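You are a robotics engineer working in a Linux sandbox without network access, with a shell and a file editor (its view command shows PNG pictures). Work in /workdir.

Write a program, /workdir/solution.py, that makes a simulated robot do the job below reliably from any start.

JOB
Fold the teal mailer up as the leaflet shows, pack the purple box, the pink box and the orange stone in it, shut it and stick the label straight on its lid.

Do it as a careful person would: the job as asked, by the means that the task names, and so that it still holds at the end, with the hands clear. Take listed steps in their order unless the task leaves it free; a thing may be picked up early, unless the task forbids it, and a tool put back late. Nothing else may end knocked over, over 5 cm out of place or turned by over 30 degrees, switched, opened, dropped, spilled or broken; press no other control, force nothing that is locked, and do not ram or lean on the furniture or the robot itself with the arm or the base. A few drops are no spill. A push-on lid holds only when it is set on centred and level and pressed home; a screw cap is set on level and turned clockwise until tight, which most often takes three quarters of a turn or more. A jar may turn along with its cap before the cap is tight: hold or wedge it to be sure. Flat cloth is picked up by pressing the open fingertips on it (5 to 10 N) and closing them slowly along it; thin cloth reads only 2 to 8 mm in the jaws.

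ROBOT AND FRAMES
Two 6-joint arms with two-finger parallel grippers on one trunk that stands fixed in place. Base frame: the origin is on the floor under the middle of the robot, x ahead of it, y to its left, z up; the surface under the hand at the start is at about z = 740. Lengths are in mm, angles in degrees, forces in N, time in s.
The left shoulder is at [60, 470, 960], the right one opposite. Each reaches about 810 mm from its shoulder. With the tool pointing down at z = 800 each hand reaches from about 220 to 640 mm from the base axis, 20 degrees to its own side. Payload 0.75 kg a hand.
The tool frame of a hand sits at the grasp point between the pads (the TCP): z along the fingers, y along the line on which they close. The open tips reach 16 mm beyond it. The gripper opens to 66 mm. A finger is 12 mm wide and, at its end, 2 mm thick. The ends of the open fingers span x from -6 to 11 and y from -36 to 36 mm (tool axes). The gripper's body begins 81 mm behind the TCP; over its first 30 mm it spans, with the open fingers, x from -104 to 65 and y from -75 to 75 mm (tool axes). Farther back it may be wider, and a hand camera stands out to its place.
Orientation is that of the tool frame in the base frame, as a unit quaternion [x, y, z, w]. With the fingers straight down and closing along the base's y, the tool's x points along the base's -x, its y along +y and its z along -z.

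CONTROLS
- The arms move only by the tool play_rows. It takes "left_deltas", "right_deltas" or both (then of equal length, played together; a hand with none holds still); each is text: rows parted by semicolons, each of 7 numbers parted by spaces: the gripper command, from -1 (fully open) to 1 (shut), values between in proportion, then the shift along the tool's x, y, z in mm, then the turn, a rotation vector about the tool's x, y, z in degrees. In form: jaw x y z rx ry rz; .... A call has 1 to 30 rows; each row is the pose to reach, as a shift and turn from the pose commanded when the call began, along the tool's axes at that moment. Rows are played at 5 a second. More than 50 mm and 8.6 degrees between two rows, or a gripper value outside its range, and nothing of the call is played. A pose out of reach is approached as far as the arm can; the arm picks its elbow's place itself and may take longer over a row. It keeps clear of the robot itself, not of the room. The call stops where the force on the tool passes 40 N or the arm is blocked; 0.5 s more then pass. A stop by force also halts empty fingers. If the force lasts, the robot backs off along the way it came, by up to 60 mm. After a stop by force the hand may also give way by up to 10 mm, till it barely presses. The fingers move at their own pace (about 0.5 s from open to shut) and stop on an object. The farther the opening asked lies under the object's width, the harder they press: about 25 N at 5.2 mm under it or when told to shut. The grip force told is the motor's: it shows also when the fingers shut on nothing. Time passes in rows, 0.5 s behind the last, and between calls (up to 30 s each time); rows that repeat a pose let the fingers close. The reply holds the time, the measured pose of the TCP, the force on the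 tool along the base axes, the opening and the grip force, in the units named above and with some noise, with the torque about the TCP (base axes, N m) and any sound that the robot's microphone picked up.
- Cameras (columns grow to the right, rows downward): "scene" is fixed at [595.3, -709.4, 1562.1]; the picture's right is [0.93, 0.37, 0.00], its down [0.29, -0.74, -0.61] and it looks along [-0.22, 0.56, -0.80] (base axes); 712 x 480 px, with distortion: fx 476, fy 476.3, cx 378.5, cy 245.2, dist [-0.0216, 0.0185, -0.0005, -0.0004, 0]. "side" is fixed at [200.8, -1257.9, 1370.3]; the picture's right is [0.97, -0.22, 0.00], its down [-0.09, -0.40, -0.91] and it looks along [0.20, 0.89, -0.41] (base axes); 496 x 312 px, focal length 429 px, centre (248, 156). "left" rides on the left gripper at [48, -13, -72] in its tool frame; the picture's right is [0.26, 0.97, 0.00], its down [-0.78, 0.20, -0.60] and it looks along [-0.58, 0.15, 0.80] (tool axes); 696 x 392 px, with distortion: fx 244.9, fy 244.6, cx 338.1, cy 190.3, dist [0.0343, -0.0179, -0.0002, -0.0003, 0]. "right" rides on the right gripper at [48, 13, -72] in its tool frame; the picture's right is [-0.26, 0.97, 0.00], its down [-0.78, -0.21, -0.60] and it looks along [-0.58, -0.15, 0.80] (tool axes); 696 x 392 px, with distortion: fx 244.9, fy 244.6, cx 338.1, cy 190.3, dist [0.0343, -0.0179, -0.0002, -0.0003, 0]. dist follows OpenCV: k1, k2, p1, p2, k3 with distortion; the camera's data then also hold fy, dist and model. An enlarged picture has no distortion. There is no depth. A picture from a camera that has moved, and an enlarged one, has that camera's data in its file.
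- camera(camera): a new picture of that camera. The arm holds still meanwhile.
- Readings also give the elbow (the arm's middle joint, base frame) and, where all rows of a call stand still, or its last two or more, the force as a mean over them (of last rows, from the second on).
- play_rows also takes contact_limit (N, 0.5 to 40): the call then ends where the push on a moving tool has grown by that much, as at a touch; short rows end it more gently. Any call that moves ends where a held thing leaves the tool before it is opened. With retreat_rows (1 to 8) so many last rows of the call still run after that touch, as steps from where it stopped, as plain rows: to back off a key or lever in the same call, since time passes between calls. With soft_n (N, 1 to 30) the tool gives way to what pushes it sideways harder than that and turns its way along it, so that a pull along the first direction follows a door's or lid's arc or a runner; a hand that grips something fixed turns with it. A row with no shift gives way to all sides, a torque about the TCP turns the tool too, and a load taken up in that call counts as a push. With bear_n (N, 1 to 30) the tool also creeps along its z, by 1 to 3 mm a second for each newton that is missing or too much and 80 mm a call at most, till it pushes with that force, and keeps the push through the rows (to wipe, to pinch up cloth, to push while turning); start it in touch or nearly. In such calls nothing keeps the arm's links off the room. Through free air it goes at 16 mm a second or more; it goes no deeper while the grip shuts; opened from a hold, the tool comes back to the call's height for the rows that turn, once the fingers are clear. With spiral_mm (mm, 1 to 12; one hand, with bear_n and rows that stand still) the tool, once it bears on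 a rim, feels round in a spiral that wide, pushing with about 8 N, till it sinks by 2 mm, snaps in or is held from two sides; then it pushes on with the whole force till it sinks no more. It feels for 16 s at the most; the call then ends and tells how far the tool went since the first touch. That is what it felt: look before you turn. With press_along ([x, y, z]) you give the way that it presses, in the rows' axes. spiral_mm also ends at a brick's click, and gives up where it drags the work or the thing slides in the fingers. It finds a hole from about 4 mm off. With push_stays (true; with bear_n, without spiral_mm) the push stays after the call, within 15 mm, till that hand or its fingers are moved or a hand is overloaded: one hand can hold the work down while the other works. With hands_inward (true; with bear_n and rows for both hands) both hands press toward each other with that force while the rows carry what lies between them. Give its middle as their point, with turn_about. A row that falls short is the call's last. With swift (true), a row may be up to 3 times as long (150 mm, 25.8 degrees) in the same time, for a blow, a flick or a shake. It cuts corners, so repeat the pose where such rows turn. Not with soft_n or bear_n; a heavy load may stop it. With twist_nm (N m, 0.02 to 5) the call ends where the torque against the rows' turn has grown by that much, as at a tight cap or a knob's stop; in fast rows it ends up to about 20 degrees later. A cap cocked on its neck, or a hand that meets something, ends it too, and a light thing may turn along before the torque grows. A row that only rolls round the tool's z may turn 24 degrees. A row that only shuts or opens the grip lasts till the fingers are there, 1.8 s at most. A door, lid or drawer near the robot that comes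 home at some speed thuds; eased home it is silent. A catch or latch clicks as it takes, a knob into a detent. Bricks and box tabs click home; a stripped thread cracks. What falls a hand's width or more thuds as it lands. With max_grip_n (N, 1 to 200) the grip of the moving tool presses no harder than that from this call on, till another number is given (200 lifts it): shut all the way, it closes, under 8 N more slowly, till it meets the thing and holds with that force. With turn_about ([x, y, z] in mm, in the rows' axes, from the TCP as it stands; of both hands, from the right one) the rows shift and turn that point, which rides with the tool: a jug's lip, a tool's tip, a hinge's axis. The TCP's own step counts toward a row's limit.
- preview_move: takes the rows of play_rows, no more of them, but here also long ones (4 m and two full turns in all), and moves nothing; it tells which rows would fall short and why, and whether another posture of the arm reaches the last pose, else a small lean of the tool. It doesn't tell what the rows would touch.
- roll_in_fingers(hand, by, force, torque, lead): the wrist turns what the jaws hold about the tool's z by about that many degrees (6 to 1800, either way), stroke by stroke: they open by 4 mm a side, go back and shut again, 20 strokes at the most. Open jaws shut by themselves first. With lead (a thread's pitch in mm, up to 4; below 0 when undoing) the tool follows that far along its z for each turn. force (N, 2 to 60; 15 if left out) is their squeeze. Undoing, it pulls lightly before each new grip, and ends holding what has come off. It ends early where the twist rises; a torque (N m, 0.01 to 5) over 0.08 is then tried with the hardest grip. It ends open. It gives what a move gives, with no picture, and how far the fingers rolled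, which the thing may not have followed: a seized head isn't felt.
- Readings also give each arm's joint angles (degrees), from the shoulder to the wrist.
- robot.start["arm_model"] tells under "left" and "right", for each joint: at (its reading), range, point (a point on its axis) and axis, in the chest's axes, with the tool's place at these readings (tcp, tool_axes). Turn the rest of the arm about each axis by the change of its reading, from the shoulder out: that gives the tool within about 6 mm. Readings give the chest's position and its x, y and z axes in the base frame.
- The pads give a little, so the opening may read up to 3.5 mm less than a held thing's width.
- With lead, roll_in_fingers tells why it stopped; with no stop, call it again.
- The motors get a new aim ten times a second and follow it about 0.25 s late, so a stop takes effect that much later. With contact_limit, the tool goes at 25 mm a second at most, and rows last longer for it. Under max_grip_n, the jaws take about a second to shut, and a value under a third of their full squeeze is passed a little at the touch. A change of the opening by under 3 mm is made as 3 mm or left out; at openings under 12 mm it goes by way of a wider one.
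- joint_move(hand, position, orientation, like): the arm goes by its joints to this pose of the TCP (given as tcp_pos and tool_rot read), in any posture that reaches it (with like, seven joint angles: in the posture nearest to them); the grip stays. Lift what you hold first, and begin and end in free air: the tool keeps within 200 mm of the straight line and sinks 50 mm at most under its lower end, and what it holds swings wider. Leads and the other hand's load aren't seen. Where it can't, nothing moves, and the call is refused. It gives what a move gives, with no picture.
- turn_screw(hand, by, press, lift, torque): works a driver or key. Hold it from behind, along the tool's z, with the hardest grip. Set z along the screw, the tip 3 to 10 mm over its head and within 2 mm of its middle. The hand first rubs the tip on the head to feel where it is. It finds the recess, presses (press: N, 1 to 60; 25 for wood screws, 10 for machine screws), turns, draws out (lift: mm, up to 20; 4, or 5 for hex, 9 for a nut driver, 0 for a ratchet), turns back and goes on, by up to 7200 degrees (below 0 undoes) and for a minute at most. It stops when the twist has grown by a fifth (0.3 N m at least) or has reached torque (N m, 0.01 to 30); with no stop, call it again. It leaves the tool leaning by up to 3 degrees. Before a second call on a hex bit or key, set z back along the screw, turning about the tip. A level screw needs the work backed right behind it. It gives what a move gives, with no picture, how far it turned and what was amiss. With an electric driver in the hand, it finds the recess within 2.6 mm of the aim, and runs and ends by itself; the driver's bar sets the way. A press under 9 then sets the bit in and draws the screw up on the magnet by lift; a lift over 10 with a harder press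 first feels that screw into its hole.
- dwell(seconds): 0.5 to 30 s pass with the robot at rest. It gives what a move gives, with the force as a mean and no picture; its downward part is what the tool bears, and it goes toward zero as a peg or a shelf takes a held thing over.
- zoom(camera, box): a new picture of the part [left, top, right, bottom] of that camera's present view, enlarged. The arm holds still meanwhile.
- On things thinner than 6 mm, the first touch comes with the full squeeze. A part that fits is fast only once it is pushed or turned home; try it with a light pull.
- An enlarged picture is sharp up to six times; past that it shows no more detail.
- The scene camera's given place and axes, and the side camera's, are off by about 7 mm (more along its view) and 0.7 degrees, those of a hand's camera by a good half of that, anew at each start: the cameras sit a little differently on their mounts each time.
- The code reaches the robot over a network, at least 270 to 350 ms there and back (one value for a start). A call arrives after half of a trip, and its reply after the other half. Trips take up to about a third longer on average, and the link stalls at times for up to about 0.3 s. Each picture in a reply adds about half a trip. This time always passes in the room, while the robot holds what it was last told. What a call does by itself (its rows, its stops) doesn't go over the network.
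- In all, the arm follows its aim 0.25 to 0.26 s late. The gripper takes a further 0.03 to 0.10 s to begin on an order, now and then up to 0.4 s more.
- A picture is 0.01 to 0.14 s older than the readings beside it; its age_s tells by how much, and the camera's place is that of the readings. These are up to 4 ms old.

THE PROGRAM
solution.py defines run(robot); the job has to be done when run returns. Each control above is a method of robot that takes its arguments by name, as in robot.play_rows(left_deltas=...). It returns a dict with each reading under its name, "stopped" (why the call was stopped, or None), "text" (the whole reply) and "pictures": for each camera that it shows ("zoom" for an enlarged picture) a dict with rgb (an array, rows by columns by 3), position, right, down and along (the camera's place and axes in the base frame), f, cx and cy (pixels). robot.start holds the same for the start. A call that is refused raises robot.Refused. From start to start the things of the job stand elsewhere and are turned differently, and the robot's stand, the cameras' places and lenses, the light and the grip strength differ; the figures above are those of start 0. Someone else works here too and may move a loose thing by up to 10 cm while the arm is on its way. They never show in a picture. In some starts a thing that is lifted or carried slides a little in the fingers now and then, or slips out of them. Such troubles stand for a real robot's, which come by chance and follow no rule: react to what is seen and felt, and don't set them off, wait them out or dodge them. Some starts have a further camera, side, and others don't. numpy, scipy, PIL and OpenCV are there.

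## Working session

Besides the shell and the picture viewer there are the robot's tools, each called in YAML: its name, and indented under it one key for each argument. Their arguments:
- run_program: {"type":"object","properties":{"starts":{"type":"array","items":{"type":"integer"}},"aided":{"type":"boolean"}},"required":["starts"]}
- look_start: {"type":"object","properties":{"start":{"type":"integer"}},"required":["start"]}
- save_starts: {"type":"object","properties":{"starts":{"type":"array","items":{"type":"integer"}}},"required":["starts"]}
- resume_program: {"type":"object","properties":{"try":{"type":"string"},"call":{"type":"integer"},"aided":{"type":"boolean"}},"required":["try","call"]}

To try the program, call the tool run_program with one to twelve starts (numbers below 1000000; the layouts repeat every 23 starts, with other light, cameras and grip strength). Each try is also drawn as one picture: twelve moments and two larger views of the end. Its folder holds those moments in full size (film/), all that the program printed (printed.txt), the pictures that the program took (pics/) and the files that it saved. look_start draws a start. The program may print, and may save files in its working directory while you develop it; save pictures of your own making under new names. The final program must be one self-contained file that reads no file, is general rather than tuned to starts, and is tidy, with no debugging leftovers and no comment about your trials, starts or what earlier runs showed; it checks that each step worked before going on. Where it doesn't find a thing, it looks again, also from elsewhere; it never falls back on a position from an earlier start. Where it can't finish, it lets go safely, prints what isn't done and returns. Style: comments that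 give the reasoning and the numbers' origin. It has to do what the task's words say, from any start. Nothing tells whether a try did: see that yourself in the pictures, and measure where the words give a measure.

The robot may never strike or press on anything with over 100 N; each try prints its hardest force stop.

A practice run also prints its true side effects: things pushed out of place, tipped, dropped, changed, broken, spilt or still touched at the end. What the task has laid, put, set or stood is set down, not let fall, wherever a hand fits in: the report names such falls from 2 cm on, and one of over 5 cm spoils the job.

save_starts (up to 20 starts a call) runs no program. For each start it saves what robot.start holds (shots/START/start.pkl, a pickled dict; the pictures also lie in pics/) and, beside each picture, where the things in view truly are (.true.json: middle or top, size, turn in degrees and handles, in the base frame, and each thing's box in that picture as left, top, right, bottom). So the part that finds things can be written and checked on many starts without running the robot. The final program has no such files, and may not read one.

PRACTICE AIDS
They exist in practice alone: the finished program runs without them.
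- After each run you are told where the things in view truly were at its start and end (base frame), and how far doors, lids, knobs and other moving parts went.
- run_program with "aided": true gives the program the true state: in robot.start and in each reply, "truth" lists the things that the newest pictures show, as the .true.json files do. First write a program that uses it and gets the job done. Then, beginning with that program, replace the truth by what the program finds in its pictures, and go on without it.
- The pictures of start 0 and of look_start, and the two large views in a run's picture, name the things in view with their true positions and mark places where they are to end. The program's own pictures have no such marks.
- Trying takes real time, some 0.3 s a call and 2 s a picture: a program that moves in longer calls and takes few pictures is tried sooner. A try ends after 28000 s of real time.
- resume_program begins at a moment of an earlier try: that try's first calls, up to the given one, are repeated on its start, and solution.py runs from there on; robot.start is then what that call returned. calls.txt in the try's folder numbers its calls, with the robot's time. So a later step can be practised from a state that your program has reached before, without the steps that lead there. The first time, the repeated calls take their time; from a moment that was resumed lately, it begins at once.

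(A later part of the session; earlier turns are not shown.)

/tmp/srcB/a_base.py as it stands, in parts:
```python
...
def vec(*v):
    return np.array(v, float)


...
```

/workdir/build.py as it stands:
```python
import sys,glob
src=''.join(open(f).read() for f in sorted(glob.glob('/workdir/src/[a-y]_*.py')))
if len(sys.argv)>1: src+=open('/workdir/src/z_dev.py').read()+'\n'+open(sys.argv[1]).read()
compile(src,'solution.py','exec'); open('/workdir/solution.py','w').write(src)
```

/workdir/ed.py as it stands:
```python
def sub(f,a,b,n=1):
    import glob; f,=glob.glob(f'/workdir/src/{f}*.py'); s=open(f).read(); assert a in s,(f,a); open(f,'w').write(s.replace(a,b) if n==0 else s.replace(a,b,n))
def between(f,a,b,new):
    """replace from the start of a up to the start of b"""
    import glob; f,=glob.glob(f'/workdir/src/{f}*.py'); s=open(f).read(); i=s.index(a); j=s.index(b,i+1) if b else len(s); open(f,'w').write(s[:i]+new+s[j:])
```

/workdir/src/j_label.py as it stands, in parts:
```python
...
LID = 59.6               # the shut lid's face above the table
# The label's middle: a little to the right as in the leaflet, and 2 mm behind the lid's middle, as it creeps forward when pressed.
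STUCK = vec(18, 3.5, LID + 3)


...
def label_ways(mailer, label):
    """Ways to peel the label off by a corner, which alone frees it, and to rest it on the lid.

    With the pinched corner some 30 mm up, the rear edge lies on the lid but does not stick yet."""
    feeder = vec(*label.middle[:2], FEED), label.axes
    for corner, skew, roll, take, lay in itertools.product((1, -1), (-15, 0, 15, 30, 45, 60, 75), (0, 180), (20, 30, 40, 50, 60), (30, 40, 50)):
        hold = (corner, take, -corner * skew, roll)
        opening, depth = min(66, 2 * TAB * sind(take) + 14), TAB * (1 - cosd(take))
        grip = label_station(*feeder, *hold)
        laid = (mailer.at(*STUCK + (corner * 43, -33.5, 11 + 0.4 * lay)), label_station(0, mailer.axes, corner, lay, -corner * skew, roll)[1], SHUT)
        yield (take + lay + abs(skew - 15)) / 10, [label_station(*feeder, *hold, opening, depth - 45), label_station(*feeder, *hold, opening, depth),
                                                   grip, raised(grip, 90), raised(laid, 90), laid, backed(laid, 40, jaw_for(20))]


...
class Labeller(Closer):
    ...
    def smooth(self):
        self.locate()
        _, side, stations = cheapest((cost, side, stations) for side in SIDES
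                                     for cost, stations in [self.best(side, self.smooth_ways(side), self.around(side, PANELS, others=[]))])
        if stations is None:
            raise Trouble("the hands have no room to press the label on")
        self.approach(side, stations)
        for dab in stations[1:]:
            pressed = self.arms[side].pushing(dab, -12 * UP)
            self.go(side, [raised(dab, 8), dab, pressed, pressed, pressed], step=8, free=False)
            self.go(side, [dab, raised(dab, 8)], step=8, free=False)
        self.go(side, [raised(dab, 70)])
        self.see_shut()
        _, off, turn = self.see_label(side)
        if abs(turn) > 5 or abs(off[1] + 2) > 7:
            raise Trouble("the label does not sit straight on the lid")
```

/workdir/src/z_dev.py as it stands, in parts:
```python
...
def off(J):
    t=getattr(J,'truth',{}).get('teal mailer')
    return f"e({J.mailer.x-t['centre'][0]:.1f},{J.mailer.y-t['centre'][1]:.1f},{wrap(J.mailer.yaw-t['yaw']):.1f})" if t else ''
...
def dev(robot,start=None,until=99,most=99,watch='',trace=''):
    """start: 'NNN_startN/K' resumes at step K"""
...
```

run_program:
  starts: [47,48,51,52,54,55,57,58]
  aided: true

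```text
start 47: the program ran to its end; ended at 1749 s after 633 calls; force stops 1, the hardest at 44 N; side effects: none; picture: runs/124_start47/film.png
truly, at the start (base frame, mm): teal mailer middle [351.0, 30.0, 741.0], turned -58.0 degrees; purple box middle [395.0, 362.0, 748.0], turned -48.0 degrees; teal mailer inside top [354.0, 32.0, 743.0], turned -58.0 degrees; pink box middle [281.0, -380.0, 748.0], turned -35.0 degrees; orange stone middle [314.0, -218.0, 749.0], turned 92.0 degrees; label middle [472.0, -249.0, 815.0], turned -108.0 degrees; teal mailer left back ear middle [360.0, 168.0, 741.0], turned to 0.0 degrees (shut 90.0, open 0.0); teal mailer left lid wing middle [435.0, 203.0, 741.0], turned to 0.0 degrees (shut 90.0, open 0.0); teal mailer back wall middle [421.0, 73.0, 741.0], turned to -0.0 degrees (shut 90.0, open 0.0); teal mailer lid middle [489.0, 115.0, 741.0], turned to -0.0 degrees (shut 90.0, open 0.0); teal mailer left outer wall middle [287.0, 135.0, 741.0], turned to -0.0 degrees (shut 90.0, open 0.0); teal mailer left wall top middle [270.0, 162.0, 741.0], turned to 0.0 degrees (shut 90.0, open 0.0); teal mailer left inner wall middle [253.0, 189.0, 741.0], turned to 0.0 degrees (shut 90.0, open 0.0); teal mailer tuck flap middle [553.0, 155.0, 741.0], turned to -0.0 degrees (shut 90.0, open 0.0); teal mailer left front ear middle [224.0, 84.0, 741.0], turned to -0.0 degrees (shut 90.0, open 0.0); label feeder middle [507.0, -260.0, 777.0], turned -108.0 degrees
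truly, at the end (base frame, mm): teal mailer middle [381.0, -3.0, 741.0], turned -88.0 degrees; purple box middle [388.0, -5.0, 768.0], turned -88.0 degrees; teal mailer inside top [385.0, -3.0, 743.0], turned -88.0 degrees; pink box middle [390.0, -40.0, 751.0], turned -178.0 degrees; orange stone middle [389.0, 27.0, 752.0], turned -91.0 degrees; label middle [379.0, -24.0, 799.0], turned -89.0 degrees; label feeder middle [507.0, -260.0, 777.0], turned -108.0 degrees; teal mailer left wall top middle [378.0, 87.0, 800.0], turned to 85.7 degrees (shut 90.0, open 0.0); teal mailer right wall top middle [384.0, -93.0, 799.0], turned to 91.4 degrees (shut 90.0, open 0.0); teal mailer right front ear middle [354.0, -94.0, 769.0], turned to 89.4 degrees (shut 90.0, open 0.0); teal mailer left front ear middle [349.0, 86.0, 769.0], turned to 89.4 degrees (shut 90.0, open 0.0); teal mailer left outer wall middle [378.0, 91.0, 771.0], turned to 89.5 degrees (shut 90.0, open 0.0); teal mailer right outer wall middle [384.0, -96.0, 771.0], turned to 89.5 degrees (shut 90.0, open 0.0); teal mailer left inner wall middle [379.0, 84.0, 772.0], turned to 93.6 degrees (shut 90.0, open 0.0); teal mailer right inner wall middle [384.0, -89.0, 771.0], turned to 88.0 degrees (shut 90.0, open 0.0); teal mailer left lid wing middle [380.0, 80.0, 776.0], turned to 89.0 degrees (shut 90.0, open 0.0)
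truly, parts that move: teal mailer left back ear turns from 90 (shut) to 0 (open) degrees: 0 at the start, 0 to 172 on the way, 89.5 at the end; teal mailer left lid wing turns from 90 (shut) to 0 (open) degrees: 0 at the start, 0 to 170.2 on the way, 89 at the end; teal mailer back wall turns from 90 (shut) to 0 (open) degrees: -0 at the start, -0.2 to 92.6 on the way, 91.1 at the end; teal mailer lid turns from 90 (shut) to 0 (open) degrees: -0 at the start, -2.4 to 91.5 on the way, 91.5 at the end; teal mailer left outer wall turns from 90 (shut) to 0 (open) degrees: -0 at the start, -1.8 to 90.4 on the way, 89.5 at the end; teal mailer left wall top turns from 90 (shut) to 0 (open) degrees: 0 at the start, 0 to 97.6 on the way, 85.7 at the end; teal mailer left inner wall turns from 90 (shut) to 0 (open) degrees: 0 at the start, 0 to 110.1 on the way, 93.6 at the end; teal mailer tuck flap turns from 90 (shut) to 0 (open) degrees: -0 at the start, -0 to 119.3 on the way, 88 at the end
While folding up a first ear: the left arm stopped short: stopped in row 2 (left hand): the force on the tool passed its limit at 44 N (the readings are from after the stop); the commanded pose is now the measured one.
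While folding the front: the front has not stayed up.
While folding the front ear L: the left arm stopped short: stopped in row 9 (left hand): the held thing left the tool; the commanded pose is now the measured one.

start 48: the program ran to its end; ended at 1765 s after 636 calls; force stops 0; side effects: none; picture: runs/124_start48/film.png
truly, at the start (base frame, mm): teal mailer middle [399.0, 59.0, 741.0], turned -20.0 degrees; purple box middle [297.0, 378.0, 748.0], turned 162.0 degrees; teal mailer inside top [400.0, 63.0, 743.0], turned -20.0 degrees; pink box middle [260.0, -95.0, 748.0], turned 17.0 degrees; orange stone middle [294.0, -320.0, 749.0], turned 62.0 degrees; label middle [442.0, -296.0, 815.0], turned -88.0 degrees; label feeder middle [479.0, -294.0, 777.0], turned -88.0 degrees; teal mailer left back ear middle [320.0, 174.0, 741.0], turned to 0.0 degrees (shut 90.0, open 0.0); teal mailer left outer wall middle [284.0, 102.0, 741.0], turned to -0.0 degrees (shut 90.0, open 0.0); teal mailer left wall top middle [253.0, 113.0, 741.0], turned to 0.0 degrees (shut 90.0, open 0.0); teal mailer back wall middle [427.0, 136.0, 741.0], turned to -0.0 degrees (shut 90.0, open 0.0); teal mailer right front ear middle [477.0, -55.0, 741.0], turned to -0.0 degrees (shut 90.0, open 0.0); teal mailer left inner wall middle [224.0, 124.0, 741.0], turned to 0.0 degrees (shut 90.0, open 0.0); teal mailer left front ear middle [265.0, 23.0, 741.0], turned to -0.0 degrees (shut 90.0, open 0.0); teal mailer front wall middle [371.0, -17.0, 741.0], turned to -0.0 degrees (shut 90.0, open 0.0); teal mailer left lid wing middle [358.0, 247.0, 741.0], turned to 0.0 degrees (shut 90.0, open 0.0)
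truly, at the end (base frame, mm): teal mailer middle [376.0, -1.0, 741.0], turned -90.0 degrees; purple box middle [383.0, 0.0, 768.0], turned -92.0 degrees; teal mailer inside top [380.0, -1.0, 743.0], turned -90.0 degrees; pink box middle [381.0, -38.0, 751.0], turned -180.0 degrees; orange stone middle [384.0, 27.0, 752.0], turned -90.0 degrees; label middle [374.0, -20.0, 799.0], turned -91.0 degrees; label feeder middle [476.0, -296.0, 777.0], turned -88.0 degrees; teal mailer left wall top middle [376.0, 89.0, 800.0], turned to 88.2 degrees (shut 90.0, open 0.0); teal mailer right wall top middle [377.0, -91.0, 800.0], turned to 89.5 degrees (shut 90.0, open 0.0); teal mailer left front ear middle [346.0, 89.0, 769.0], turned to 89.4 degrees (shut 90.0, open 0.0); teal mailer left outer wall middle [376.0, 93.0, 771.0], turned to 89.5 degrees (shut 90.0, open 0.0); teal mailer left inner wall middle [376.0, 85.0, 771.0], turned to 91.1 degrees (shut 90.0, open 0.0); teal mailer right front ear middle [347.0, -91.0, 769.0], turned to 89.4 degrees (shut 90.0, open 0.0); teal mailer left lid wing middle [377.0, 81.0, 776.0], turned to 89.9 degrees (shut 90.0, open 0.0); teal mailer right outer wall middle [377.0, -94.0, 771.0], turned to 89.5 degrees (shut 90.0, open 0.0); teal mailer left back ear middle [405.0, 89.0, 769.0], turned to 89.5 degrees (shut 90.0, open 0.0)
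truly, parts that move: teal mailer left back ear turns from 90 (shut) to 0 (open) degrees: 0 at the start, 0 to 172 on the way, 89.5 at the end; teal mailer left outer wall turns from 90 (shut) to 0 (open) degrees: -0 at the start, -1.4 to 90.4 on the way, 89.5 at the end; teal mailer left wall top turns from 90 (shut) to 0 (open) degrees: 0 at the start, 0 to 98.5 on the way, 88.2 at the end; teal mailer back wall turns from 90 (shut) to 0 (open) degrees: -0 at the start, -0.4 to 92.6 on the way, 91.1 at the end; teal mailer right front ear turns from 90 (shut) to 0 (open) degrees: -0 at the start, -3.9 to 162.3 on the way, 89.4 at the end; teal mailer left inner wall turns from 90 (shut) to 0 (open) degrees: 0 at the start, 0 to 109.7 on the way, 91.1 at the end; teal mailer left front ear turns from 90 (shut) to 0 (open) degrees: -0 at the start, -3.9 to 166.4 on the way, 89.4 at the end; teal mailer front wall turns from 90 (shut) to 0 (open) degrees: -0 at the start, -0 to 137.2 on the way, 89.3 at the end
While folding the front: the front has not stayed up.
While folding the front: the front has not stayed up.

start 51: the program ran to its end; ended at 481 s after 175 calls; force stops 0; side effects: none; picture: runs/124_start51/film.png
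truly, at the start (base frame, mm): teal mailer middle [394.0, -1.0, 741.0], turned 12.0 degrees; purple box middle [337.0, 313.0, 748.0], turned 18.0 degrees; teal mailer inside top [393.0, 3.0, 743.0], turned 12.0 degrees; pink box middle [319.0, -443.0, 748.0], turned 2.0 degrees; orange stone middle [356.0, -308.0, 749.0], turned -178.0 degrees; label middle [438.0, -372.0, 815.0], turned -74.0 degrees; label feeder middle [473.0, -362.0, 777.0], turned -74.0 degrees; teal mailer left outer wall middle [274.0, -27.0, 741.0], turned to -0.0 degrees (shut 90.0, open 0.0); teal mailer left back ear middle [266.0, 53.0, 741.0], turned to 0.0 degrees (shut 90.0, open 0.0); teal mailer left wall top middle [242.0, -34.0, 741.0], turned to -0.0 degrees (shut 90.0, open 0.0); teal mailer left inner wall middle [211.0, -41.0, 741.0], turned to 0.0 degrees (shut 90.0, open 0.0); mailer leaflet middle [666.0, -364.0, 873.0], turned -89.0 degrees; teal mailer front wall middle [411.0, -80.0, 741.0], turned to -0.0 degrees (shut 90.0, open 0.0); teal mailer left front ear middle [301.0, -103.0, 741.0], turned to -0.0 degrees (shut 90.0, open 0.0); teal mailer back wall middle [376.0, 79.0, 741.0], turned to -0.0 degrees (shut 90.0, open 0.0); teal mailer left lid wing middle [258.0, 135.0, 741.0], turned to 0.0 degrees (shut 90.0, open 0.0)
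truly, at the end (base frame, mm): teal mailer middle [418.0, 20.0, 742.0], turned -22.0 degrees; purple box middle [643.0, 312.0, 748.0], turned 0.0 degrees; teal mailer inside top [420.0, 23.0, 743.0], turned -22.0 degrees; pink box middle [319.0, -443.0, 748.0], turned 2.0 degrees; orange stone middle [356.0, -308.0, 749.0], turned -178.0 degrees; label middle [438.0, -372.0, 815.0], turned -74.0 degrees; teal mailer left back ear middle [343.0, 136.0, 742.0], turned to 0.7 degrees (shut 90.0, open 0.0); teal mailer left front ear middle [284.0, -14.0, 742.0], turned to 0.7 degrees (shut 90.0, open 0.0); teal mailer left lid wing middle [382.0, 208.0, 742.0], turned to 0.5 degrees (shut 90.0, open 0.0); teal mailer left inner wall middle [245.0, 88.0, 743.0], turned to 0.3 degrees (shut 90.0, open 0.0); teal mailer front wall middle [389.0, -56.0, 742.0], turned to 0.0 degrees (shut 90.0, open 0.0); teal mailer left wall top middle [274.0, 76.0, 742.0], turned to 0.4 degrees (shut 90.0, open 0.0); teal mailer left outer wall middle [305.0, 65.0, 742.0], turned to 0.7 degrees (shut 90.0, open 0.0); teal mailer back wall middle [448.0, 96.0, 741.0], turned to 0.0 degrees (shut 90.0, open 0.0); teal mailer lid middle [478.0, 170.0, 742.0], turned to 0.0 degrees (shut 90.0, open 0.0); teal mailer right front ear middle [494.0, -96.0, 742.0], turned to 0.0 degrees (shut 90.0, open 0.0)
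truly, parts that move: teal mailer left outer wall turns from 90 (shut) to 0 (open) degrees: -0 at the start, -0 to 0.8 on the way, 0.7 at the end; teal mailer left back ear turns from 90 (shut) to 0 (open) degrees: 0 at the start, 0 to 0.7 on the way, 0.7 at the end; teal mailer left wall top turns from 90 (shut) to 0 (open) degrees: -0 at the start, -0 to 0.4 on the way, 0.4 at the end; teal mailer left inner wall turns from 90 (shut) to 0 (open) degrees: 0 at the start, 0 to 0.3 on the way, 0.3 at the end; teal mailer front wall turns from 90 (shut) to 0 (open) degrees: -0 at the start, -0 to -0 on the way, 0 at the end; teal mailer left front ear turns from 90 (shut) to 0 (open) degrees: -0 at the start, -0 to 0.7 on the way, 0.7 at the end; teal mailer back wall turns from 90 (shut) to 0 (open) degrees: -0 at the start, -0 to -0 on the way, 0 at the end; teal mailer left lid wing turns from 90 (shut) to 0 (open) degrees: 0 at the start, 0 to 0.5 on the way, 0.5 at the end
While folding the back ear L: the hands get no hold of the mailer.
While folding the back ear L: the hands get no hold of the mailer.
While folding the back ear L: the hands get no hold of the mailer.
While folding the back ear L: the hands get no hold of the mailer.
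While folding the back ear L: the hands get no hold of the mailer.
While folding the back ear L: the hands get no hold of the mailer.
While folding the back ear L: the hands get no hold of the mailer.

start 52: the program ran to its end; ended at 1901 s after 671 calls; force stops 0; side effects: none; picture: runs/124_start52/film.png
truly, at the start (base frame, mm): teal mailer middle [424.0, 191.0, 741.0], turned -52.0 degrees; purple box middle [380.0, 442.0, 748.0], turned -11.0 degrees; teal mailer inside top [427.0, 193.0, 743.0], turned -52.0 degrees; pink box middle [350.0, -108.0, 748.0], turned -104.0 degrees; orange stone middle [436.0, -104.0, 749.0], turned -16.0 degrees; label middle [427.0, -298.0, 815.0], turned -99.0 degrees; teal mailer left outer wall middle [348.0, 287.0, 741.0], turned to -0.0 degrees (shut 90.0, open 0.0); teal mailer left back ear middle [417.0, 329.0, 741.0], turned to 0.0 degrees (shut 90.0, open 0.0); teal mailer left wall top middle [328.0, 312.0, 741.0], turned to 0.0 degrees (shut 90.0, open 0.0); teal mailer left inner wall middle [308.0, 337.0, 741.0], turned to 0.0 degrees (shut 90.0, open 0.0); teal mailer back wall middle [488.0, 242.0, 741.0], turned to -0.0 degrees (shut 90.0, open 0.0); teal mailer left front ear middle [291.0, 230.0, 741.0], turned to -0.0 degrees (shut 90.0, open 0.0); teal mailer left lid wing middle [487.0, 372.0, 741.0], turned to 0.0 degrees (shut 90.0, open 0.0); teal mailer front wall middle [360.0, 141.0, 741.0], turned to -0.0 degrees (shut 90.0, open 0.0); teal mailer right front ear middle [431.0, 53.0, 741.0], turned to -0.0 degrees (shut 90.0, open 0.0); teal mailer lid middle [550.0, 291.0, 741.0], turned to -0.0 degrees (shut 90.0, open 0.0)
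truly, at the end (base frame, mm): teal mailer middle [381.0, -5.0, 741.0], turned -89.0 degrees; purple box middle [391.0, -10.0, 768.0], turned -88.0 degrees; teal mailer inside top [385.0, -5.0, 743.0], turned -89.0 degrees; pink box middle [389.0, -40.0, 751.0], turned 1.0 degrees; orange stone middle [385.0, 24.0, 752.0], turned -92.0 degrees; label middle [380.0, -25.0, 799.0], turned -89.0 degrees; label feeder middle [463.0, -304.0, 777.0], turned -99.0 degrees; teal mailer right wall top middle [383.0, -95.0, 800.0], turned to 90.2 degrees (shut 90.0, open 0.0); teal mailer left wall top middle [380.0, 85.0, 800.0], turned to 88.0 degrees (shut 90.0, open 0.0); teal mailer right front ear middle [353.0, -96.0, 769.0], turned to 89.4 degrees (shut 90.0, open 0.0); teal mailer right outer wall middle [383.0, -99.0, 771.0], turned to 89.5 degrees (shut 90.0, open 0.0); teal mailer left front ear middle [350.0, 85.0, 769.0], turned to 89.4 degrees (shut 90.0, open 0.0); teal mailer left outer wall middle [380.0, 89.0, 771.0], turned to 89.5 degrees (shut 90.0, open 0.0); teal mailer right inner wall middle [383.0, -91.0, 771.0], turned to 89.1 degrees (shut 90.0, open 0.0); teal mailer right lid wing middle [384.0, -87.0, 776.0], turned to 88.9 degrees (shut 90.0, open 0.0); teal mailer left inner wall middle [380.0, 81.0, 771.0], turned to 91.2 degrees (shut 90.0, open 0.0)
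truly, parts that move: teal mailer left outer wall turns from 90 (shut) to 0 (open) degrees: -0 at the start, -1.4 to 90.4 on the way, 89.5 at the end; teal mailer left back ear turns from 90 (shut) to 0 (open) degrees: 0 at the start, 0 to 170.7 on the way, 89.5 at the end; teal mailer left wall top turns from 90 (shut) to 0 (open) degrees: 0 at the start, 0 to 99.2 on the way, 88 at the end; teal mailer left inner wall turns from 90 (shut) to 0 (open) degrees: 0 at the start, 0 to 108.9 on the way, 91.2 at the end; teal mailer back wall turns from 90 (shut) to 0 (open) degrees: -0 at the start, -0.3 to 92.6 on the way, 91.1 at the end; teal mailer left front ear turns from 90 (shut) to 0 (open) degrees: -0 at the start, -1.3 to 167.6 on the way, 89.4 at the end; teal mailer left lid wing turns from 90 (shut) to 0 (open) degrees: 0 at the start, 0 to 172 on the way, 91.1 at the end; teal mailer front wall turns from 90 (shut) to 0 (open) degrees: -0 at the start, -0 to 135.3 on the way, 89.3 at the end
While folding the front: the front has not stayed up.
While folding the front: the front has not stayed up.
While folding the front: the front has not stayed up.
While folding the outer R: the orange stone is not in the jaws.

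start 54: the program ran to its end; ended at 1287 s after 393 calls; force stops 0; side effects: none; picture: runs/124_start54/film.png
truly, at the start (base frame, mm): teal mailer middle [323.0, 133.0, 741.0], turned -91.0 degrees; purple box middle [458.0, 416.0, 748.0], turned 160.0 degrees; teal mailer inside top [327.0, 133.0, 743.0], turned -91.0 degrees; pink box middle [297.0, -286.0, 748.0], turned -3.0 degrees; orange stone middle [535.0, -92.0, 749.0], turned 90.0 degrees; label middle [421.0, -211.0, 815.0], turned -90.0 degrees; teal mailer back wall middle [405.0, 132.0, 741.0], turned to -0.0 degrees (shut 90.0, open 0.0); teal mailer left back ear middle [405.0, 245.0, 741.0], turned to 0.0 degrees (shut 90.0, open 0.0); teal mailer left outer wall middle [325.0, 256.0, 741.0], turned to -0.0 degrees (shut 90.0, open 0.0); teal mailer lid middle [485.0, 131.0, 741.0], turned to -0.0 degrees (shut 90.0, open 0.0); teal mailer left wall top middle [326.0, 288.0, 741.0], turned to 0.0 degrees (shut 90.0, open 0.0); teal mailer left lid wing middle [487.0, 234.0, 741.0], turned to 0.0 degrees (shut 90.0, open 0.0); teal mailer front wall middle [242.0, 135.0, 741.0], turned to -0.0 degrees (shut 90.0, open 0.0); teal mailer left front ear middle [245.0, 247.0, 741.0], turned to -0.0 degrees (shut 90.0, open 0.0); teal mailer left inner wall middle [326.0, 320.0, 741.0], turned to 0.0 degrees (shut 90.0, open 0.0); teal mailer right back ear middle [402.0, 19.0, 741.0], turned to 0.0 degrees (shut 90.0, open 0.0)
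truly, at the end (base frame, mm): teal mailer middle [390.0, 94.0, 766.0], turned -102.0 degrees; purple box middle [565.0, 425.0, 748.0], turned 90.0 degrees; teal mailer inside top [394.0, 93.0, 766.0], turned -102.0 degrees; pink box middle [297.0, -286.0, 748.0], turned -3.0 degrees; orange stone middle [513.0, -359.0, 749.0], turned -91.0 degrees; label middle [421.0, -211.0, 815.0], turned -90.0 degrees; teal mailer right front ear middle [351.0, 10.0, 816.0], turned to 87.3 degrees (shut 90.0, open 0.0); teal mailer right inner wall middle [380.0, -76.0, 814.0], turned to 1.3 degrees (shut 90.0, open 0.0); teal mailer front wall middle [347.0, 103.0, 819.0], turned to 67.6 degrees (shut 90.0, open 0.0); teal mailer right wall top middle [377.0, -50.0, 797.0], turned to 1.2 degrees (shut 90.0, open 0.0); teal mailer right outer wall middle [373.0, -22.0, 781.0], turned to 35.2 degrees (shut 90.0, open 0.0); teal mailer left front ear middle [388.0, 186.0, 816.0], turned to 90.1 degrees (shut 90.0, open 0.0); teal mailer right back ear middle [437.0, -9.0, 770.0], turned to 87.0 degrees (shut 90.0, open 0.0); teal mailer left inner wall middle [449.0, 255.0, 813.0], turned to 1.2 degrees (shut 90.0, open 0.0); teal mailer left wall top middle [435.0, 232.0, 797.0], turned to 1.2 degrees (shut 90.0, open 0.0); teal mailer left outer wall middle [422.0, 208.0, 781.0], turned to 34.1 degrees (shut 90.0, open 0.0)
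truly, parts that move: teal mailer back wall turns from 90 (shut) to 0 (open) degrees: -0 at the start, -0.2 to 92.6 on the way, 41.7 at the end; teal mailer left back ear turns from 90 (shut) to 0 (open) degrees: 0 at the start, 0 to 170.7 on the way, 88.8 at the end; teal mailer left outer wall turns from 90 (shut) to 0 (open) degrees: -0 at the start, -4 to 76.1 on the way, 34.1 at the end; teal mailer lid turns from 90 (shut) to 0 (open) degrees: -0 at the start, -0 to 1.6 on the way, 0.3 at the end; teal mailer left wall top turns from 90 (shut) to 0 (open) degrees: 0 at the start, -0.1 to 7.5 on the way, 1.2 at the end; teal mailer left lid wing turns from 90 (shut) to 0 (open) degrees: 0 at the start, 0 to 1 on the way, 1 at the end; teal mailer front wall turns from 90 (shut) to 0 (open) degrees: -0 at the start, -0 to 135.6 on the way, 67.6 at the end; teal mailer left front ear turns from 90 (shut) to 0 (open) degrees: -0 at the start, -1.5 to 172 on the way, 90.1 at the end
While raising the walls and rolling the sides: the walls do not stay upright.
While raising the walls and rolling the sides: the mailer is not to be seen in the shape that it should have.
While raising the walls and rolling the sides: the mailer is not to be seen in the shape that it should have.
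While raising the walls and rolling the sides: the mailer is not to be seen in the shape that it should have.
While raising the walls and rolling the sides: the mailer is not to be seen in the shape that it should have.
While raising the walls and rolling the sides: the mailer is not to be seen in the shape that it should have.
While raising the walls and rolling the sides: the mailer is not to be seen in the shape that it should have.

start 55: the program ran to its end; ended at 1966 s after 702 calls; force stops 1, the hardest at 40 N; side effects: none; picture: runs/124_start55/film.png
truly, at the start (base frame, mm): teal mailer middle [437.0, 146.0, 741.0], turned 69.0 degrees; purple box middle [372.0, 387.0, 748.0], turned 77.0 degrees; teal mailer inside top [434.0, 148.0, 743.0], turned 69.0 degrees; pink box middle [305.0, -273.0, 748.0], turned -58.0 degrees; orange stone middle [419.0, -168.0, 749.0], turned -131.0 degrees; label middle [422.0, -352.0, 815.0], turned -85.0 degrees; teal mailer lid middle [286.0, 203.0, 741.0], turned to -0.0 degrees (shut 90.0, open 0.0); teal mailer back wall middle [361.0, 175.0, 741.0], turned to -0.0 degrees (shut 90.0, open 0.0); teal mailer left inner wall middle [371.0, -28.0, 741.0], turned to 0.0 degrees (shut 90.0, open 0.0); teal mailer left lid wing middle [249.0, 107.0, 741.0], turned to 0.0 degrees (shut 90.0, open 0.0); teal mailer left back ear middle [322.0, 69.0, 741.0], turned to 0.0 degrees (shut 90.0, open 0.0); teal mailer tuck flap middle [215.0, 230.0, 741.0], turned to -0.0 degrees (shut 90.0, open 0.0); teal mailer left wall top middle [382.0, 1.0, 741.0], turned to 0.0 degrees (shut 90.0, open 0.0); teal mailer right lid wing middle [322.0, 300.0, 741.0], turned to 0.0 degrees (shut 90.0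, open 0.0); teal mailer right back ear middle [402.0, 280.0, 741.0], turned to 0.0 degrees (shut 90.0, open 0.0); teal mailer left outer wall middle [394.0, 32.0, 741.0], turned to -0.0 degrees (shut 90.0, open 0.0)
truly, at the end (base frame, mm): teal mailer middle [387.0, 4.0, 741.0], turned -90.0 degrees; purple box middle [392.0, 3.0, 768.0], turned -90.0 degrees; teal mailer inside top [391.0, 4.0, 743.0], turned -90.0 degrees; pink box middle [391.0, -34.0, 751.0], turned -1.0 degrees; orange stone middle [391.0, 31.0, 752.0], turned 89.0 degrees; label middle [386.0, -17.0, 799.0], turned -90.0 degrees; label feeder middle [459.0, -349.0, 777.0], turned -84.0 degrees; teal mailer left wall top middle [386.0, 94.0, 800.0], turned to 89.7 degrees (shut 90.0, open 0.0); teal mailer left front ear middle [356.0, 94.0, 769.0], turned to 89.4 degrees (shut 90.0, open 0.0); teal mailer left outer wall middle [386.0, 98.0, 771.0], turned to 89.5 degrees (shut 90.0, open 0.0); teal mailer right wall top middle [387.0, -86.0, 800.0], turned to 86.0 degrees (shut 90.0, open 0.0); teal mailer left inner wall middle [386.0, 91.0, 771.0], turned to 89.6 degrees (shut 90.0, open 0.0); teal mailer left lid wing middle [387.0, 86.0, 776.0], turned to 89.8 degrees (shut 90.0, open 0.0); teal mailer left back ear middle [415.0, 94.0, 769.0], turned to 89.5 degrees (shut 90.0, open 0.0); teal mailer right front ear middle [357.0, -86.0, 769.0], turned to 89.4 degrees (shut 90.0, open 0.0); teal mailer right outer wall middle [387.0, -89.0, 771.0], turned to 89.5 degrees (shut 90.0, open 0.0)
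truly, parts that move: teal mailer lid turns from 90 (shut) to 0 (open) degrees: -0 at the start, -2.3 to 91.5 on the way, 91.5 at the end; teal mailer back wall turns from 90 (shut) to 0 (open) degrees: -0 at the start, -0.5 to 92.6 on the way, 91.1 at the end; teal mailer left inner wall turns from 90 (shut) to 0 (open) degrees: 0 at the start, 0 to 109.6 on the way, 89.6 at the end; teal mailer left lid wing turns from 90 (shut) to 0 (open) degrees: 0 at the start, 0 to 171.3 on the way, 89.8 at the end; teal mailer left back ear turns from 90 (shut) to 0 (open) degrees: 0 at the start, -2.5 to 171.2 on the way, 89.5 at the end; teal mailer tuck flap turns from 90 (shut) to 0 (open) degrees: -0 at the start, -0 to 116.8 on the way, 88 at the end; teal mailer left wall top turns from 90 (shut) to 0 (open) degrees: 0 at the start, 0 to 98.7 on the way, 89.7 at the end; teal mailer right lid wing turns from 90 (shut) to 0 (open) degrees: 0 at the start, 0 to 172 on the way, 90.3 at the end
While folding up a first ear: the left arm stopped short: stopped in row 9 (left hand): the force on the tool passed its limit at 40 N (the readings are from after the stop); the commanded pose is now the measured one.
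While folding the back ear L: the back ear L has not stayed up.
While folding the back ear L: the back ear L has not stayed up.
While folding the back ear L: the back ear L has not stayed up.
While folding the back ear L: the back ear L has not stayed up.
While folding the front: the front has not stayed up.

start 57: the program ran to its end; ended at 1098 s after 373 calls; force stops 1, the hardest at 46 N; side effects: none; picture: runs/124_start57/film.png
truly, at the start (base frame, mm): teal mailer middle [446.0, 136.0, 741.0], turned 117.0 degrees; purple box middle [401.0, 390.0, 748.0], turned 118.0 degrees; teal mailer inside top [442.0, 134.0, 743.0], turned 117.0 degrees; pink box middle [369.0, -229.0, 748.0], turned 36.0 degrees; orange stone middle [436.0, -375.0, 749.0], turned -9.0 degrees; label middle [542.0, -172.0, 815.0], turned -80.0 degrees; teal mailer back wall middle [373.0, 99.0, 741.0], turned to -0.0 degrees (shut 90.0, open 0.0); teal mailer right back ear middle [324.0, 201.0, 741.0], turned to 0.0 degrees (shut 90.0, open 0.0); teal mailer lid middle [301.0, 64.0, 741.0], turned to -0.0 degrees (shut 90.0, open 0.0); teal mailer right lid wing middle [255.0, 156.0, 741.0], turned to 0.0 degrees (shut 90.0, open 0.0); teal mailer right outer wall middle [391.0, 245.0, 741.0], turned to -0.0 degrees (shut 90.0, open 0.0); teal mailer tuck flap middle [233.0, 29.0, 741.0], turned to -0.0 degrees (shut 90.0, open 0.0); teal mailer left lid wing middle [347.0, -29.0, 741.0], turned to 0.0 degrees (shut 90.0, open 0.0); teal mailer right wall top middle [377.0, 274.0, 741.0], turned to 0.0 degrees (shut 90.0, open 0.0); teal mailer left back ear middle [425.0, -1.0, 741.0], turned to 0.0 degrees (shut 90.0, open 0.0); teal mailer right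 inner wall middle [362.0, 303.0, 741.0], turned to 0.0 degrees (shut 90.0, open 0.0)
truly, at the end (base frame, mm): teal mailer middle [402.0, 122.0, 756.0], turned -99.0 degrees; purple box middle [588.0, 362.0, 748.0], turned 90.0 degrees; teal mailer inside top [406.0, 121.0, 756.0], turned -99.0 degrees; pink box middle [369.0, -229.0, 748.0], turned 36.0 degrees; orange stone middle [436.0, -375.0, 749.0], turned -9.0 degrees; label middle [542.0, -172.0, 815.0], turned -80.0 degrees; teal mailer right inner wall middle [391.0, -48.0, 808.0], turned to 1.3 degrees (shut 90.0, open 0.0); teal mailer right front ear middle [359.0, 36.0, 799.0], turned to 86.6 degrees (shut 90.0, open 0.0); teal mailer right wall top middle [390.0, -22.0, 789.0], turned to 1.2 degrees (shut 90.0, open 0.0); teal mailer right outer wall middle [389.0, 5.0, 772.0], turned to 34.4 degrees (shut 90.0, open 0.0); teal mailer front wall middle [350.0, 130.0, 798.0], turned to 70.3 degrees (shut 90.0, open 0.0); teal mailer left front ear middle [386.0, 216.0, 799.0], turned to 88.7 degrees (shut 90.0, open 0.0); teal mailer left inner wall middle [442.0, 287.0, 808.0], turned to 1.3 degrees (shut 90.0, open 0.0); teal mailer left wall top middle [433.0, 262.0, 790.0], turned to 1.2 degrees (shut 90.0, open 0.0); teal mailer right back ear middle [465.0, 21.0, 765.0], turned to 89.1 degrees (shut 90.0, open 0.0); teal mailer left outer wall middle [424.0, 237.0, 772.0], turned to 34.9 degrees (shut 90.0, open 0.0)
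truly, parts that move: teal mailer back wall turns from 90 (shut) to 0 (open) degrees: -0 at the start, -0.2 to 50.6 on the way, 16.1 at the end; teal mailer right back ear turns from 90 (shut) to 0 (open) degrees: 0 at the start, 0 to 172 on the way, 89.1 at the end; teal mailer lid turns from 90 (shut) to 0 (open) degrees: -0 at the start, -0 to 1.3 on the way, 0.5 at the end; teal mailer right lid wing turns from 90 (shut) to 0 (open) degrees: 0 at the start, 0 to 1.9 on the way, 1.2 at the end; teal mailer right outer wall turns from 90 (shut) to 0 (open) degrees: -0 at the start, -2 to 76.2 on the way, 34.4 at the end; teal mailer tuck flap turns from 90 (shut) to 0 (open) degrees: -0 at the start, -0 to -0 on the way, 0 at the end; teal mailer left lid wing turns from 90 (shut) to 0 (open) degrees: 0 at the start, 0 to 0.5 on the way, 0.5 at the end; teal mailer right wall top turns from 90 (shut) to 0 (open) degrees: 0 at the start, 0 to 7.5 on the way, 1.2 at the end
While folding up a first ear: the left arm stopped short: stopped in row 2 (left hand): the force on the tool passed its limit at 46 N (the readings are from after the stop); the commanded pose is now the measured one.
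While folding the front: the front has not stayed up.
While folding the front: the front has not stayed up.
While raising the walls and rolling the sides: the mailer is not to be seen in the shape that it should have.
While raising the walls and rolling the sides: the mailer is not to be seen in the shape that it should have.
While raising the walls and rolling the sides: the mailer is not to be seen in the shape that it should have.
While raising the walls and rolling the sides: the mailer is not to be seen in the shape that it should have.

start 58: the program ran to its end; ended at 933 s after 347 calls; force stops 0; side effects: none; picture: runs/124_start58/film.png
truly, at the start (base frame, mm): teal mailer middle [325.0, -34.0, 741.0], turned -79.0 degrees; purple box middle [369.0, 262.0, 748.0], turned 164.0 degrees; teal mailer inside top [329.0, -33.0, 743.0], turned -79.0 degrees; pink box middle [334.0, -389.0, 748.0], turned -89.0 degrees; orange stone middle [340.0, -503.0, 749.0], turned -156.0 degrees; label middle [474.0, -346.0, 815.0], turned -102.0 degrees; teal mailer front wall middle [245.0, -49.0, 741.0], turned to -0.0 degrees (shut 90.0, open 0.0); teal mailer left front ear middle [225.0, 62.0, 741.0], turned to -0.0 degrees (shut 90.0, open 0.0); teal mailer left outer wall middle [302.0, 87.0, 741.0], turned to -0.0 degrees (shut 90.0, open 0.0); teal mailer back wall middle [405.0, -18.0, 741.0], turned to -0.0 degrees (shut 90.0, open 0.0); teal mailer right front ear middle [267.0, -159.0, 741.0], turned to -0.0 degrees (shut 90.0, open 0.0); teal mailer right outer wall middle [348.0, -154.0, 741.0], turned to -0.0 degrees (shut 90.0, open 0.0); teal mailer left wall top middle [296.0, 119.0, 741.0], turned to 0.0 degrees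 (shut 90.0, open 0.0); teal mailer left back ear middle [383.0, 92.0, 741.0], turned to 0.0 degrees (shut 90.0, open 0.0); teal mailer right wall top middle [354.0, -186.0, 741.0], turned to 0.0 degrees (shut 90.0, open 0.0); teal mailer left inner wall middle [290.0, 150.0, 741.0], turned to 0.0 degrees (shut 90.0, open 0.0)
truly, at the end (base frame, mm): teal mailer middle [404.0, 107.0, 741.0], turned -106.0 degrees; purple box middle [610.0, 291.0, 748.0], turned -179.0 degrees; teal mailer inside top [408.0, 106.0, 743.0], turned -106.0 degrees; pink box middle [334.0, -389.0, 748.0], turned -89.0 degrees; orange stone middle [340.0, -503.0, 749.0], turned -156.0 degrees; label middle [474.0, -346.0, 815.0], turned -102.0 degrees; teal mailer right inner wall middle [352.0, -72.0, 743.0], turned to 0.4 degrees (shut 90.0, open 0.0); teal mailer right wall top middle [361.0, -41.0, 742.0], turned to 0.5 degrees (shut 90.0, open 0.0); teal mailer right front ear middle [295.0, 21.0, 742.0], turned to 1.0 degrees (shut 90.0, open 0.0); teal mailer right outer wall middle [370.0, -10.0, 742.0], turned to 0.3 degrees (shut 90.0, open 0.0); teal mailer left front ear middle [359.0, 238.0, 742.0], turned to -0.0 degrees (shut 90.0, open 0.0); teal mailer front wall middle [326.0, 130.0, 742.0], turned to 0.7 degrees (shut 90.0, open 0.0); teal mailer right back ear middle [456.0, -2.0, 764.0], turned to 88.3 degrees (shut 90.0, open 0.0); teal mailer left outer wall middle [438.0, 225.0, 742.0], turned to 0.1 degrees (shut 90.0, open 0.0); teal mailer left wall top middle [447.0, 256.0, 742.0], turned to 0.0 degrees (shut 90.0, open 0.0); teal mailer left inner wall middle [456.0, 286.0, 742.0], turned to 0.0 degrees (shut 90.0, open 0.0)
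truly, parts that move: teal mailer front wall turns from 90 (shut) to 0 (open) degrees: -0 at the start, -0 to 0.7 on the way, 0.7 at the end; teal mailer left front ear turns from 90 (shut) to 0 (open) degrees: -0 at the start, -0 to -0 on the way, -0 at the end; teal mailer left outer wall turns from 90 (shut) to 0 (open) degrees: -0 at the start, -0 to 0.4 on the way, 0.1 at the end; teal mailer back wall turns from 90 (shut) to 0 (open) degrees: -0 at the start, -0.6 to 3.6 on the way, -0 at the end; teal mailer right front ear turns from 90 (shut) to 0 (open) degrees: -0 at the start, -0 to 1.4 on the way, 1 at the end; teal mailer right outer wall turns from 90 (shut) to 0 (open) degrees: -0 at the start, -0 to 2.1 on the way, 0.3 at the end; teal mailer left wall top turns from 90 (shut) to 0 (open) degrees: 0 at the start, 0 to 0.1 on the way, 0 at the end; teal mailer left back ear turns from 90 (shut) to 0 (open) degrees: 0 at the start, 0 to 167.8 on the way, 86.4 at the end
While folding the front: the front has not stayed up.
While folding the front: the front has not stayed up.
While folding the front: the front has not stayed up.
While folding the front: the front has not stayed up.
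While folding the front: the front has not stayed up.
While folding the front: the front has not stayed up.
While folding the front: the front has not stayed up.
```

```bash
cd /workdir; ./S
```

```text
== 124_start47 L1
[1 @52]  ! 62 stopped in row 2 (left hand): the force on the tool passed its limit at 44 N (the readings are from after the stop) None 
[1 @52]  TROUBLE 64 the left arm stopped short: stopped in row 2 (left hand): the force on the tool passed its limit at 44 N (the readings are from after the stop) ['make_handle', 'rake', 'go', 'play', 'send']
[4 @109]  TROUBLE 144 the front has not stayed up ['crease']
[5 @176]  TROUBLE 190 the left arm stopped short: stopped in row 9 (left hand): the held thing left the tool ['crease', 'staged', 'carry', 'clear', 'put_aside', 'shift', 'travel', 'play', 'send']
[20 @560]    576 stuck [19.4 -0.6 62.6] -2.0 0.69 (383,-0,-88) tray[ 3. -2.  1.]-0.1 (([23., -2., 79.]), (-1.1))
[20 @560]    579 stuck [17.4  1.  62.6] -0.5 0.7 (383,-2,-88) tray[ 1. -2.  1.]-0.3 (([21., -1., 80.]), (0.7))
[21 @587]    630 stuck [22.8 -2.2 62.6] -0.5 0.79 (383,-2,-88) tray[ 1. -2.  1.]-0.3 (([22., -5., 59.]), (-1.3))
[21 @587]END 22 @630
== 124_start48 L2
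[4 @144]  TROUBLE 178 the front has not stayed up ['crease']
[4 @144]  TROUBLE 211 the front has not stayed up ['crease']
[20 @562]    579 stuck [22.4 -1.1 62.6] -4.0 0.77 (378,2,-89) tray[ 4. -2.  1.]-1.0 (([28., -3., 79.]), (-4.0))
[20 @562]    583 stuck [17.   1.5 62.6] 0.0 0.74 (379,2,-89) tray[ 4. -3.  1.]-0.9 (([23., -1., 81.]), (0.1))
[21 @590]    633 stuck [21.9 -2.1 62.6] -1.0 0.84 (381,6,-89) tray[ 7. -6.  1.]-1.0 (([26., -8., 59.]), (-2.0))
[21 @590]END 22 @633
== 124_start51 L5
[2 @81]  TROUBLE 119 the hands get no hold of the mailer ['crease', 'staged', 'carry']
[2 @81]  TROUBLE 129 the hands get no hold of the mailer ['crease', 'staged', 'carry']
[2 @81]  TROUBLE 138 the hands get no hold of the mailer ['crease', 'staged', 'carry']
[2 @81]  TROUBLE 147 the hands get no hold of the mailer ['crease', 'staged', 'carry']
[2 @81]  TROUBLE 156 the hands get no hold of the mailer ['crease', 'staged', 'carry']
[2 @81]  TROUBLE 165 the hands get no hold of the mailer ['crease', 'staged', 'carry']
[2 @81]  TROUBLE 174 the hands get no hold of the mailer ['crease', 'staged', 'carry']
== 124_start52 L6
[4 @141]  TROUBLE 173 the front has not stayed up ['crease']
[4 @141]  TROUBLE 205 the front has not stayed up ['crease']
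[4 @141]  TROUBLE 236 the front has not stayed up ['crease']
[8 @319]  TROUBLE 329 the orange stone is not in the jaws ['crease', 'clear', 'put_aside', 'shift']
[20 @599]    613 stuck [19.9 -4.5 62.6] 0.0 0.69 (379,-0,-89) tray[-0. -0.  1.]0.5 (([22., -6., 78.]), (0.5))
[20 @599]    617 stuck [17.   1.5 62.6] 0.0 0.68 (380,-1,-89) tray[-1. -1.  1.]0.4 (([18.,  1., 80.]), (0.4))
[21 @625]    668 stuck [16.9 -1.  62.6] -0.5 0.83 (383,-5,-89) tray[-0. -2.  1.]-0.0 (([20., -3., 59.]), (-0.0))
[21 @625]END 22 @668
== 124_start54 L8
[10 @248]  TROUBLE 293 the walls do not stay upright ['build_tray', 'brace']
[10 @248]  TROUBLE 312 the mailer is not to be seen in the shape that it should have ['locate']
[10 @248]  TROUBLE 328 the mailer is not to be seen in the shape that it should have ['locate']
[10 @248]  TROUBLE 344 the mailer is not to be seen in the shape that it should have ['locate']
[10 @248]  TROUBLE 360 the mailer is not to be seen in the shape that it should have ['locate']
[10 @248]  TROUBLE 376 the mailer is not to be seen in the shape that it should have ['locate']
[10 @248]  TROUBLE 392 the mailer is not to be seen in the shape that it should have ['locate']
== 124_start55 L9
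[1 @52]  ! 59 stopped in row 9 (left hand): the force on the tool passed its limit at 40 N (the readings are from after the stop) None 
[1 @52]  TROUBLE 61 the left arm stopped short: stopped in row 9 (left hand): the force on the tool passed its limit at 40 N (the readings are from after the stop) ['make_handle', 'rake', 'go', 'play', 'send']
[2 @84]  TROUBLE 107 the back ear L has not stayed up ['crease']
[2 @84]  TROUBLE 139 the back ear L has not stayed up ['crease']
[2 @84]  TROUBLE 171 the back ear L has not stayed up ['crease']
[2 @84]  TROUBLE 202 the back ear L has not stayed up ['crease']
[4 @253]  TROUBLE 287 the front has not stayed up ['crease']
[20 @628]    644 stuck [15.   0.5 62.6] 0.5 0.72 (390,6,-90) tray[ 1. -3.  1.]-0.4 (([19., -3., 79.]), (0.6))
[20 @628]    648 stuck [20.   2.5 62.6] 0.0 0.72 (390,7,-90) tray[ 2. -3.  1.]-0.4 (([24.,  0., 80.]), (0.6))
[21 @656]    699 stuck [19.  -0.5 62.6] 0.0 0.84 (390,5,-90) tray[ 1. -3.  1.]-0.5 (([22., -5., 59.]), (-0.5))
[21 @656]END 22 @699
== 124_start57 L11
[1 @52]  ! 62 stopped in row 2 (left hand): the force on the tool passed its limit at 46 N (the readings are from after the stop) None 
[1 @52]  TROUBLE 64 the left arm stopped short: stopped in row 2 (left hand): the force on the tool passed its limit at 46 N (the readings are from after the stop) ['make_handle', 'rake', 'go', 'play', 'send']
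[4 @109]  TROUBLE 132 the front has not stayed up ['crease']
[4 @109]  TROUBLE 162 the front has not stayed up ['crease']
[10 @295]  TROUBLE 324 the mailer is not to be seen in the shape that it should have ['build_tray', 'bend_back', 'locate']
[10 @295]  TROUBLE 340 the mailer is not to be seen in the shape that it should have ['locate']
[10 @295]  TROUBLE 356 the mailer is not to be seen in the shape that it should have ['locate']
[10 @295]  TROUBLE 372 the mailer is not to be seen in the shape that it should have ['locate']
== 124_start58 L12
[4 @101]  TROUBLE 152 the front has not stayed up ['crease']
[4 @101]  TROUBLE 185 the front has not stayed up ['crease']
[4 @101]  TROUBLE 216 the front has not stayed up ['crease']
[4 @101]  TROUBLE 248 the front has not stayed up ['crease']
[4 @101]  TROUBLE 280 the front has not stayed up ['crease']
[4 @101]  TROUBLE 313 the front has not stayed up ['crease']
[4 @101]  TROUBLE 346 the front has not stayed up ['crease']
```

```bash
cd /workdir && cat > /tmp/e.py <<'E'
from ed import *
sub('j_','''STUCK = vec(18, 2.5, LID + 3)        # the label's middle: midway across the lid, and a little to the right as in the leaflet
''','''# The label's middle: a little to the right as in the leaflet, and 2 mm behind the lid's middle, as it creeps forward when pressed.
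STUCK = vec(18, 3.5, LID + 3)
''')
sub('j_','abs(off[1]) > 7','abs(off[1] + 2) > 7')
sub('j_','(corner * 43, -33, 11 + 0.4 * lay)','(corner * 43, -33.5, 11 + 0.4 * lay)')
E
PYTHONPATH=. python3 /tmp/e.py; cat > x.py <<'E'
def run(robot): dev(robot,'124_start58/4',until=5,most=1,watch='hoist_under sweep',trace='press')
E
python3 build.py x.py; for s in 58 48 52 55 57; do echo == $s; awk '/^STEP 4/,/^STEP 5/' runs/124_start$s/log.txt | grep -v ' rec \|TROUB\| d[012] ' | cut -c1-110; done;  awk '/^STEP 2 /,/^STEP 3/' runs/124_start55/log.txt | grep -v ' rec \|TROUB\| d[012] ' | cut -c1-110
```

```text
== 58
STEP 4 @101 folding the front t=0 cpu=20
    101 carry (332,-36,-80) -> (380,90,-102)
    104 shift purple box [377. 260.] -> [619. 285.]
    122 hold left [-89.  80.  33.] 1.8
    128 plan fold the front infl 65l
    152 loc (383,93,-101) d4 e(5.1,-0.3,-0.4) 578:0.93 beL86/87
    162 plan fold the front 63l
    185 loc (388,94,-102) d5 e(4.9,0.0,0.0) 564:0.91 
    194 plan fold the front 61l
    216 loc (390,97,-103) d4 e(4.5,-0.8,-0.7) 562:0.89 
    225 plan fold the front 59l
    257 plan fold the front 55l
    280 loc (396,99,-104) d4 e(4.7,0.0,-0.2) 578:0.91 
    289 plan fold the front 42l
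    313 loc (402,101,-105) d6 e(5.0,-0.7,-0.3) 598:0.94 
    322 plan fold the front 42l
    346 loc (409,107,-107) d9 e(4.8,-0.2,-0.5) 608:0.95 
== 48
STEP 4 @144 folding the front t=0 cpu=37
    144 carry (354,125,-102) -> (405,150,-90)
    150 hold left [-90.  80.  32.] 2.1
    156 plan fold the front infl 67r
    178 loc (408,151,-89) d5 e(4.2,5.5,1.1) 572:0.97 
    188 plan fold the front 67r
    211 loc (413,150,-88) d5 e(4.0,6.4,0.8) 570:0.96 
    220 plan fold the front 50r
    242 loc (418,153,-88) d5 e(5.7,6.7,0.7) 712:0.90 715:0.91 fr71/70
STEP 5 @242 folding the front ear L t=0 cpu=62
== 52
STEP 4 @141 folding the front t=0 cpu=35
    141 carry (356,60,-89) -> (380,90,-78)
    146 hold left [-91.  80.  33.] 1.9
    152 plan fold the front infl 60r
    173 loc (385,91,-77) d4 e(4.8,0.0,0.0) 572:0.93 
    183 plan fold the front 59r
    205 loc (390,92,-76) d6 e(5.1,0.5,-0.3) 580:0.94 
    214 plan fold the front 59r
    236 loc (395,92,-76) d5 e(4.7,0.1,0.3) 568:0.92 
    245 plan fold the front 42r
STEP 5 @266 folding the front ear L t=0 cpu=55
== 55
STEP 4 @253 folding the front t=0 cpu=39
    253 carry (356,149,-102) -> (405,150,-90)
    259 hold left [-90.  80.  33.] 1.9
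    265 plan fold the front infl 66r
    287 loc (415,146,-84) d11 e(3.7,2.5,-0.5) 587:0.73 494:0.80 fr63/63
    296 plan fold the front 48r
    312 loc (412,147,-84) d4 e(2.5,2.8,-0.2) 766:0.94 766:0.94 fr72/72
STEP 5 @312 folding the front ear L t=0 cpu=52
== 57
STEP 4 @109 folding the front t=0 cpu=21
    109 plan fold the front 40l
    132 loc (445,135,117) d7 e(3.9,-2.2,-0.2) 532:0.94 
    141 plan fold the front 37l
    162 loc (430,139,124) d16 e(3.9,-2.8,-0.8) 502:0.94 502:0.94 fr66/66
    171 plan fold the front 29l
STEP 5 @188 folding the front ear L t=0 cpu=27
STEP 2 @84 folding the back ear L t=0 cpu=20
    84 plan fold the back ear L 16r
    107 loc (441,149,69) d7 e(2.9,2.1,0.4) 473:0.96 beL7/1
    116 plan fold the back ear L 20r
    139 loc (441,157,69) d8 e(2.3,1.9,0.5) 478:0.97 beL7/1
    148 plan fold the back ear L 27r
    171 loc (442,164,69) d7 e(2.3,2.2,0.2) 478:1.00 
    180 plan fold the back ear L 39r
    202 loc (443,170,69) d6 e(2.5,1.9,0.2) 518:0.97 518:0.98 beL81/82
    211 carry (443,170,69) -> (355,150,-102)
    214 shift purple box [376. 393.] -> [673. 418.]
    231 hold left [90. 80. 32.] 1.9
    238 plan fold the back ear L 95l 4l
STEP 3 @253 folding the back ear R t=0 cpu=39
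```

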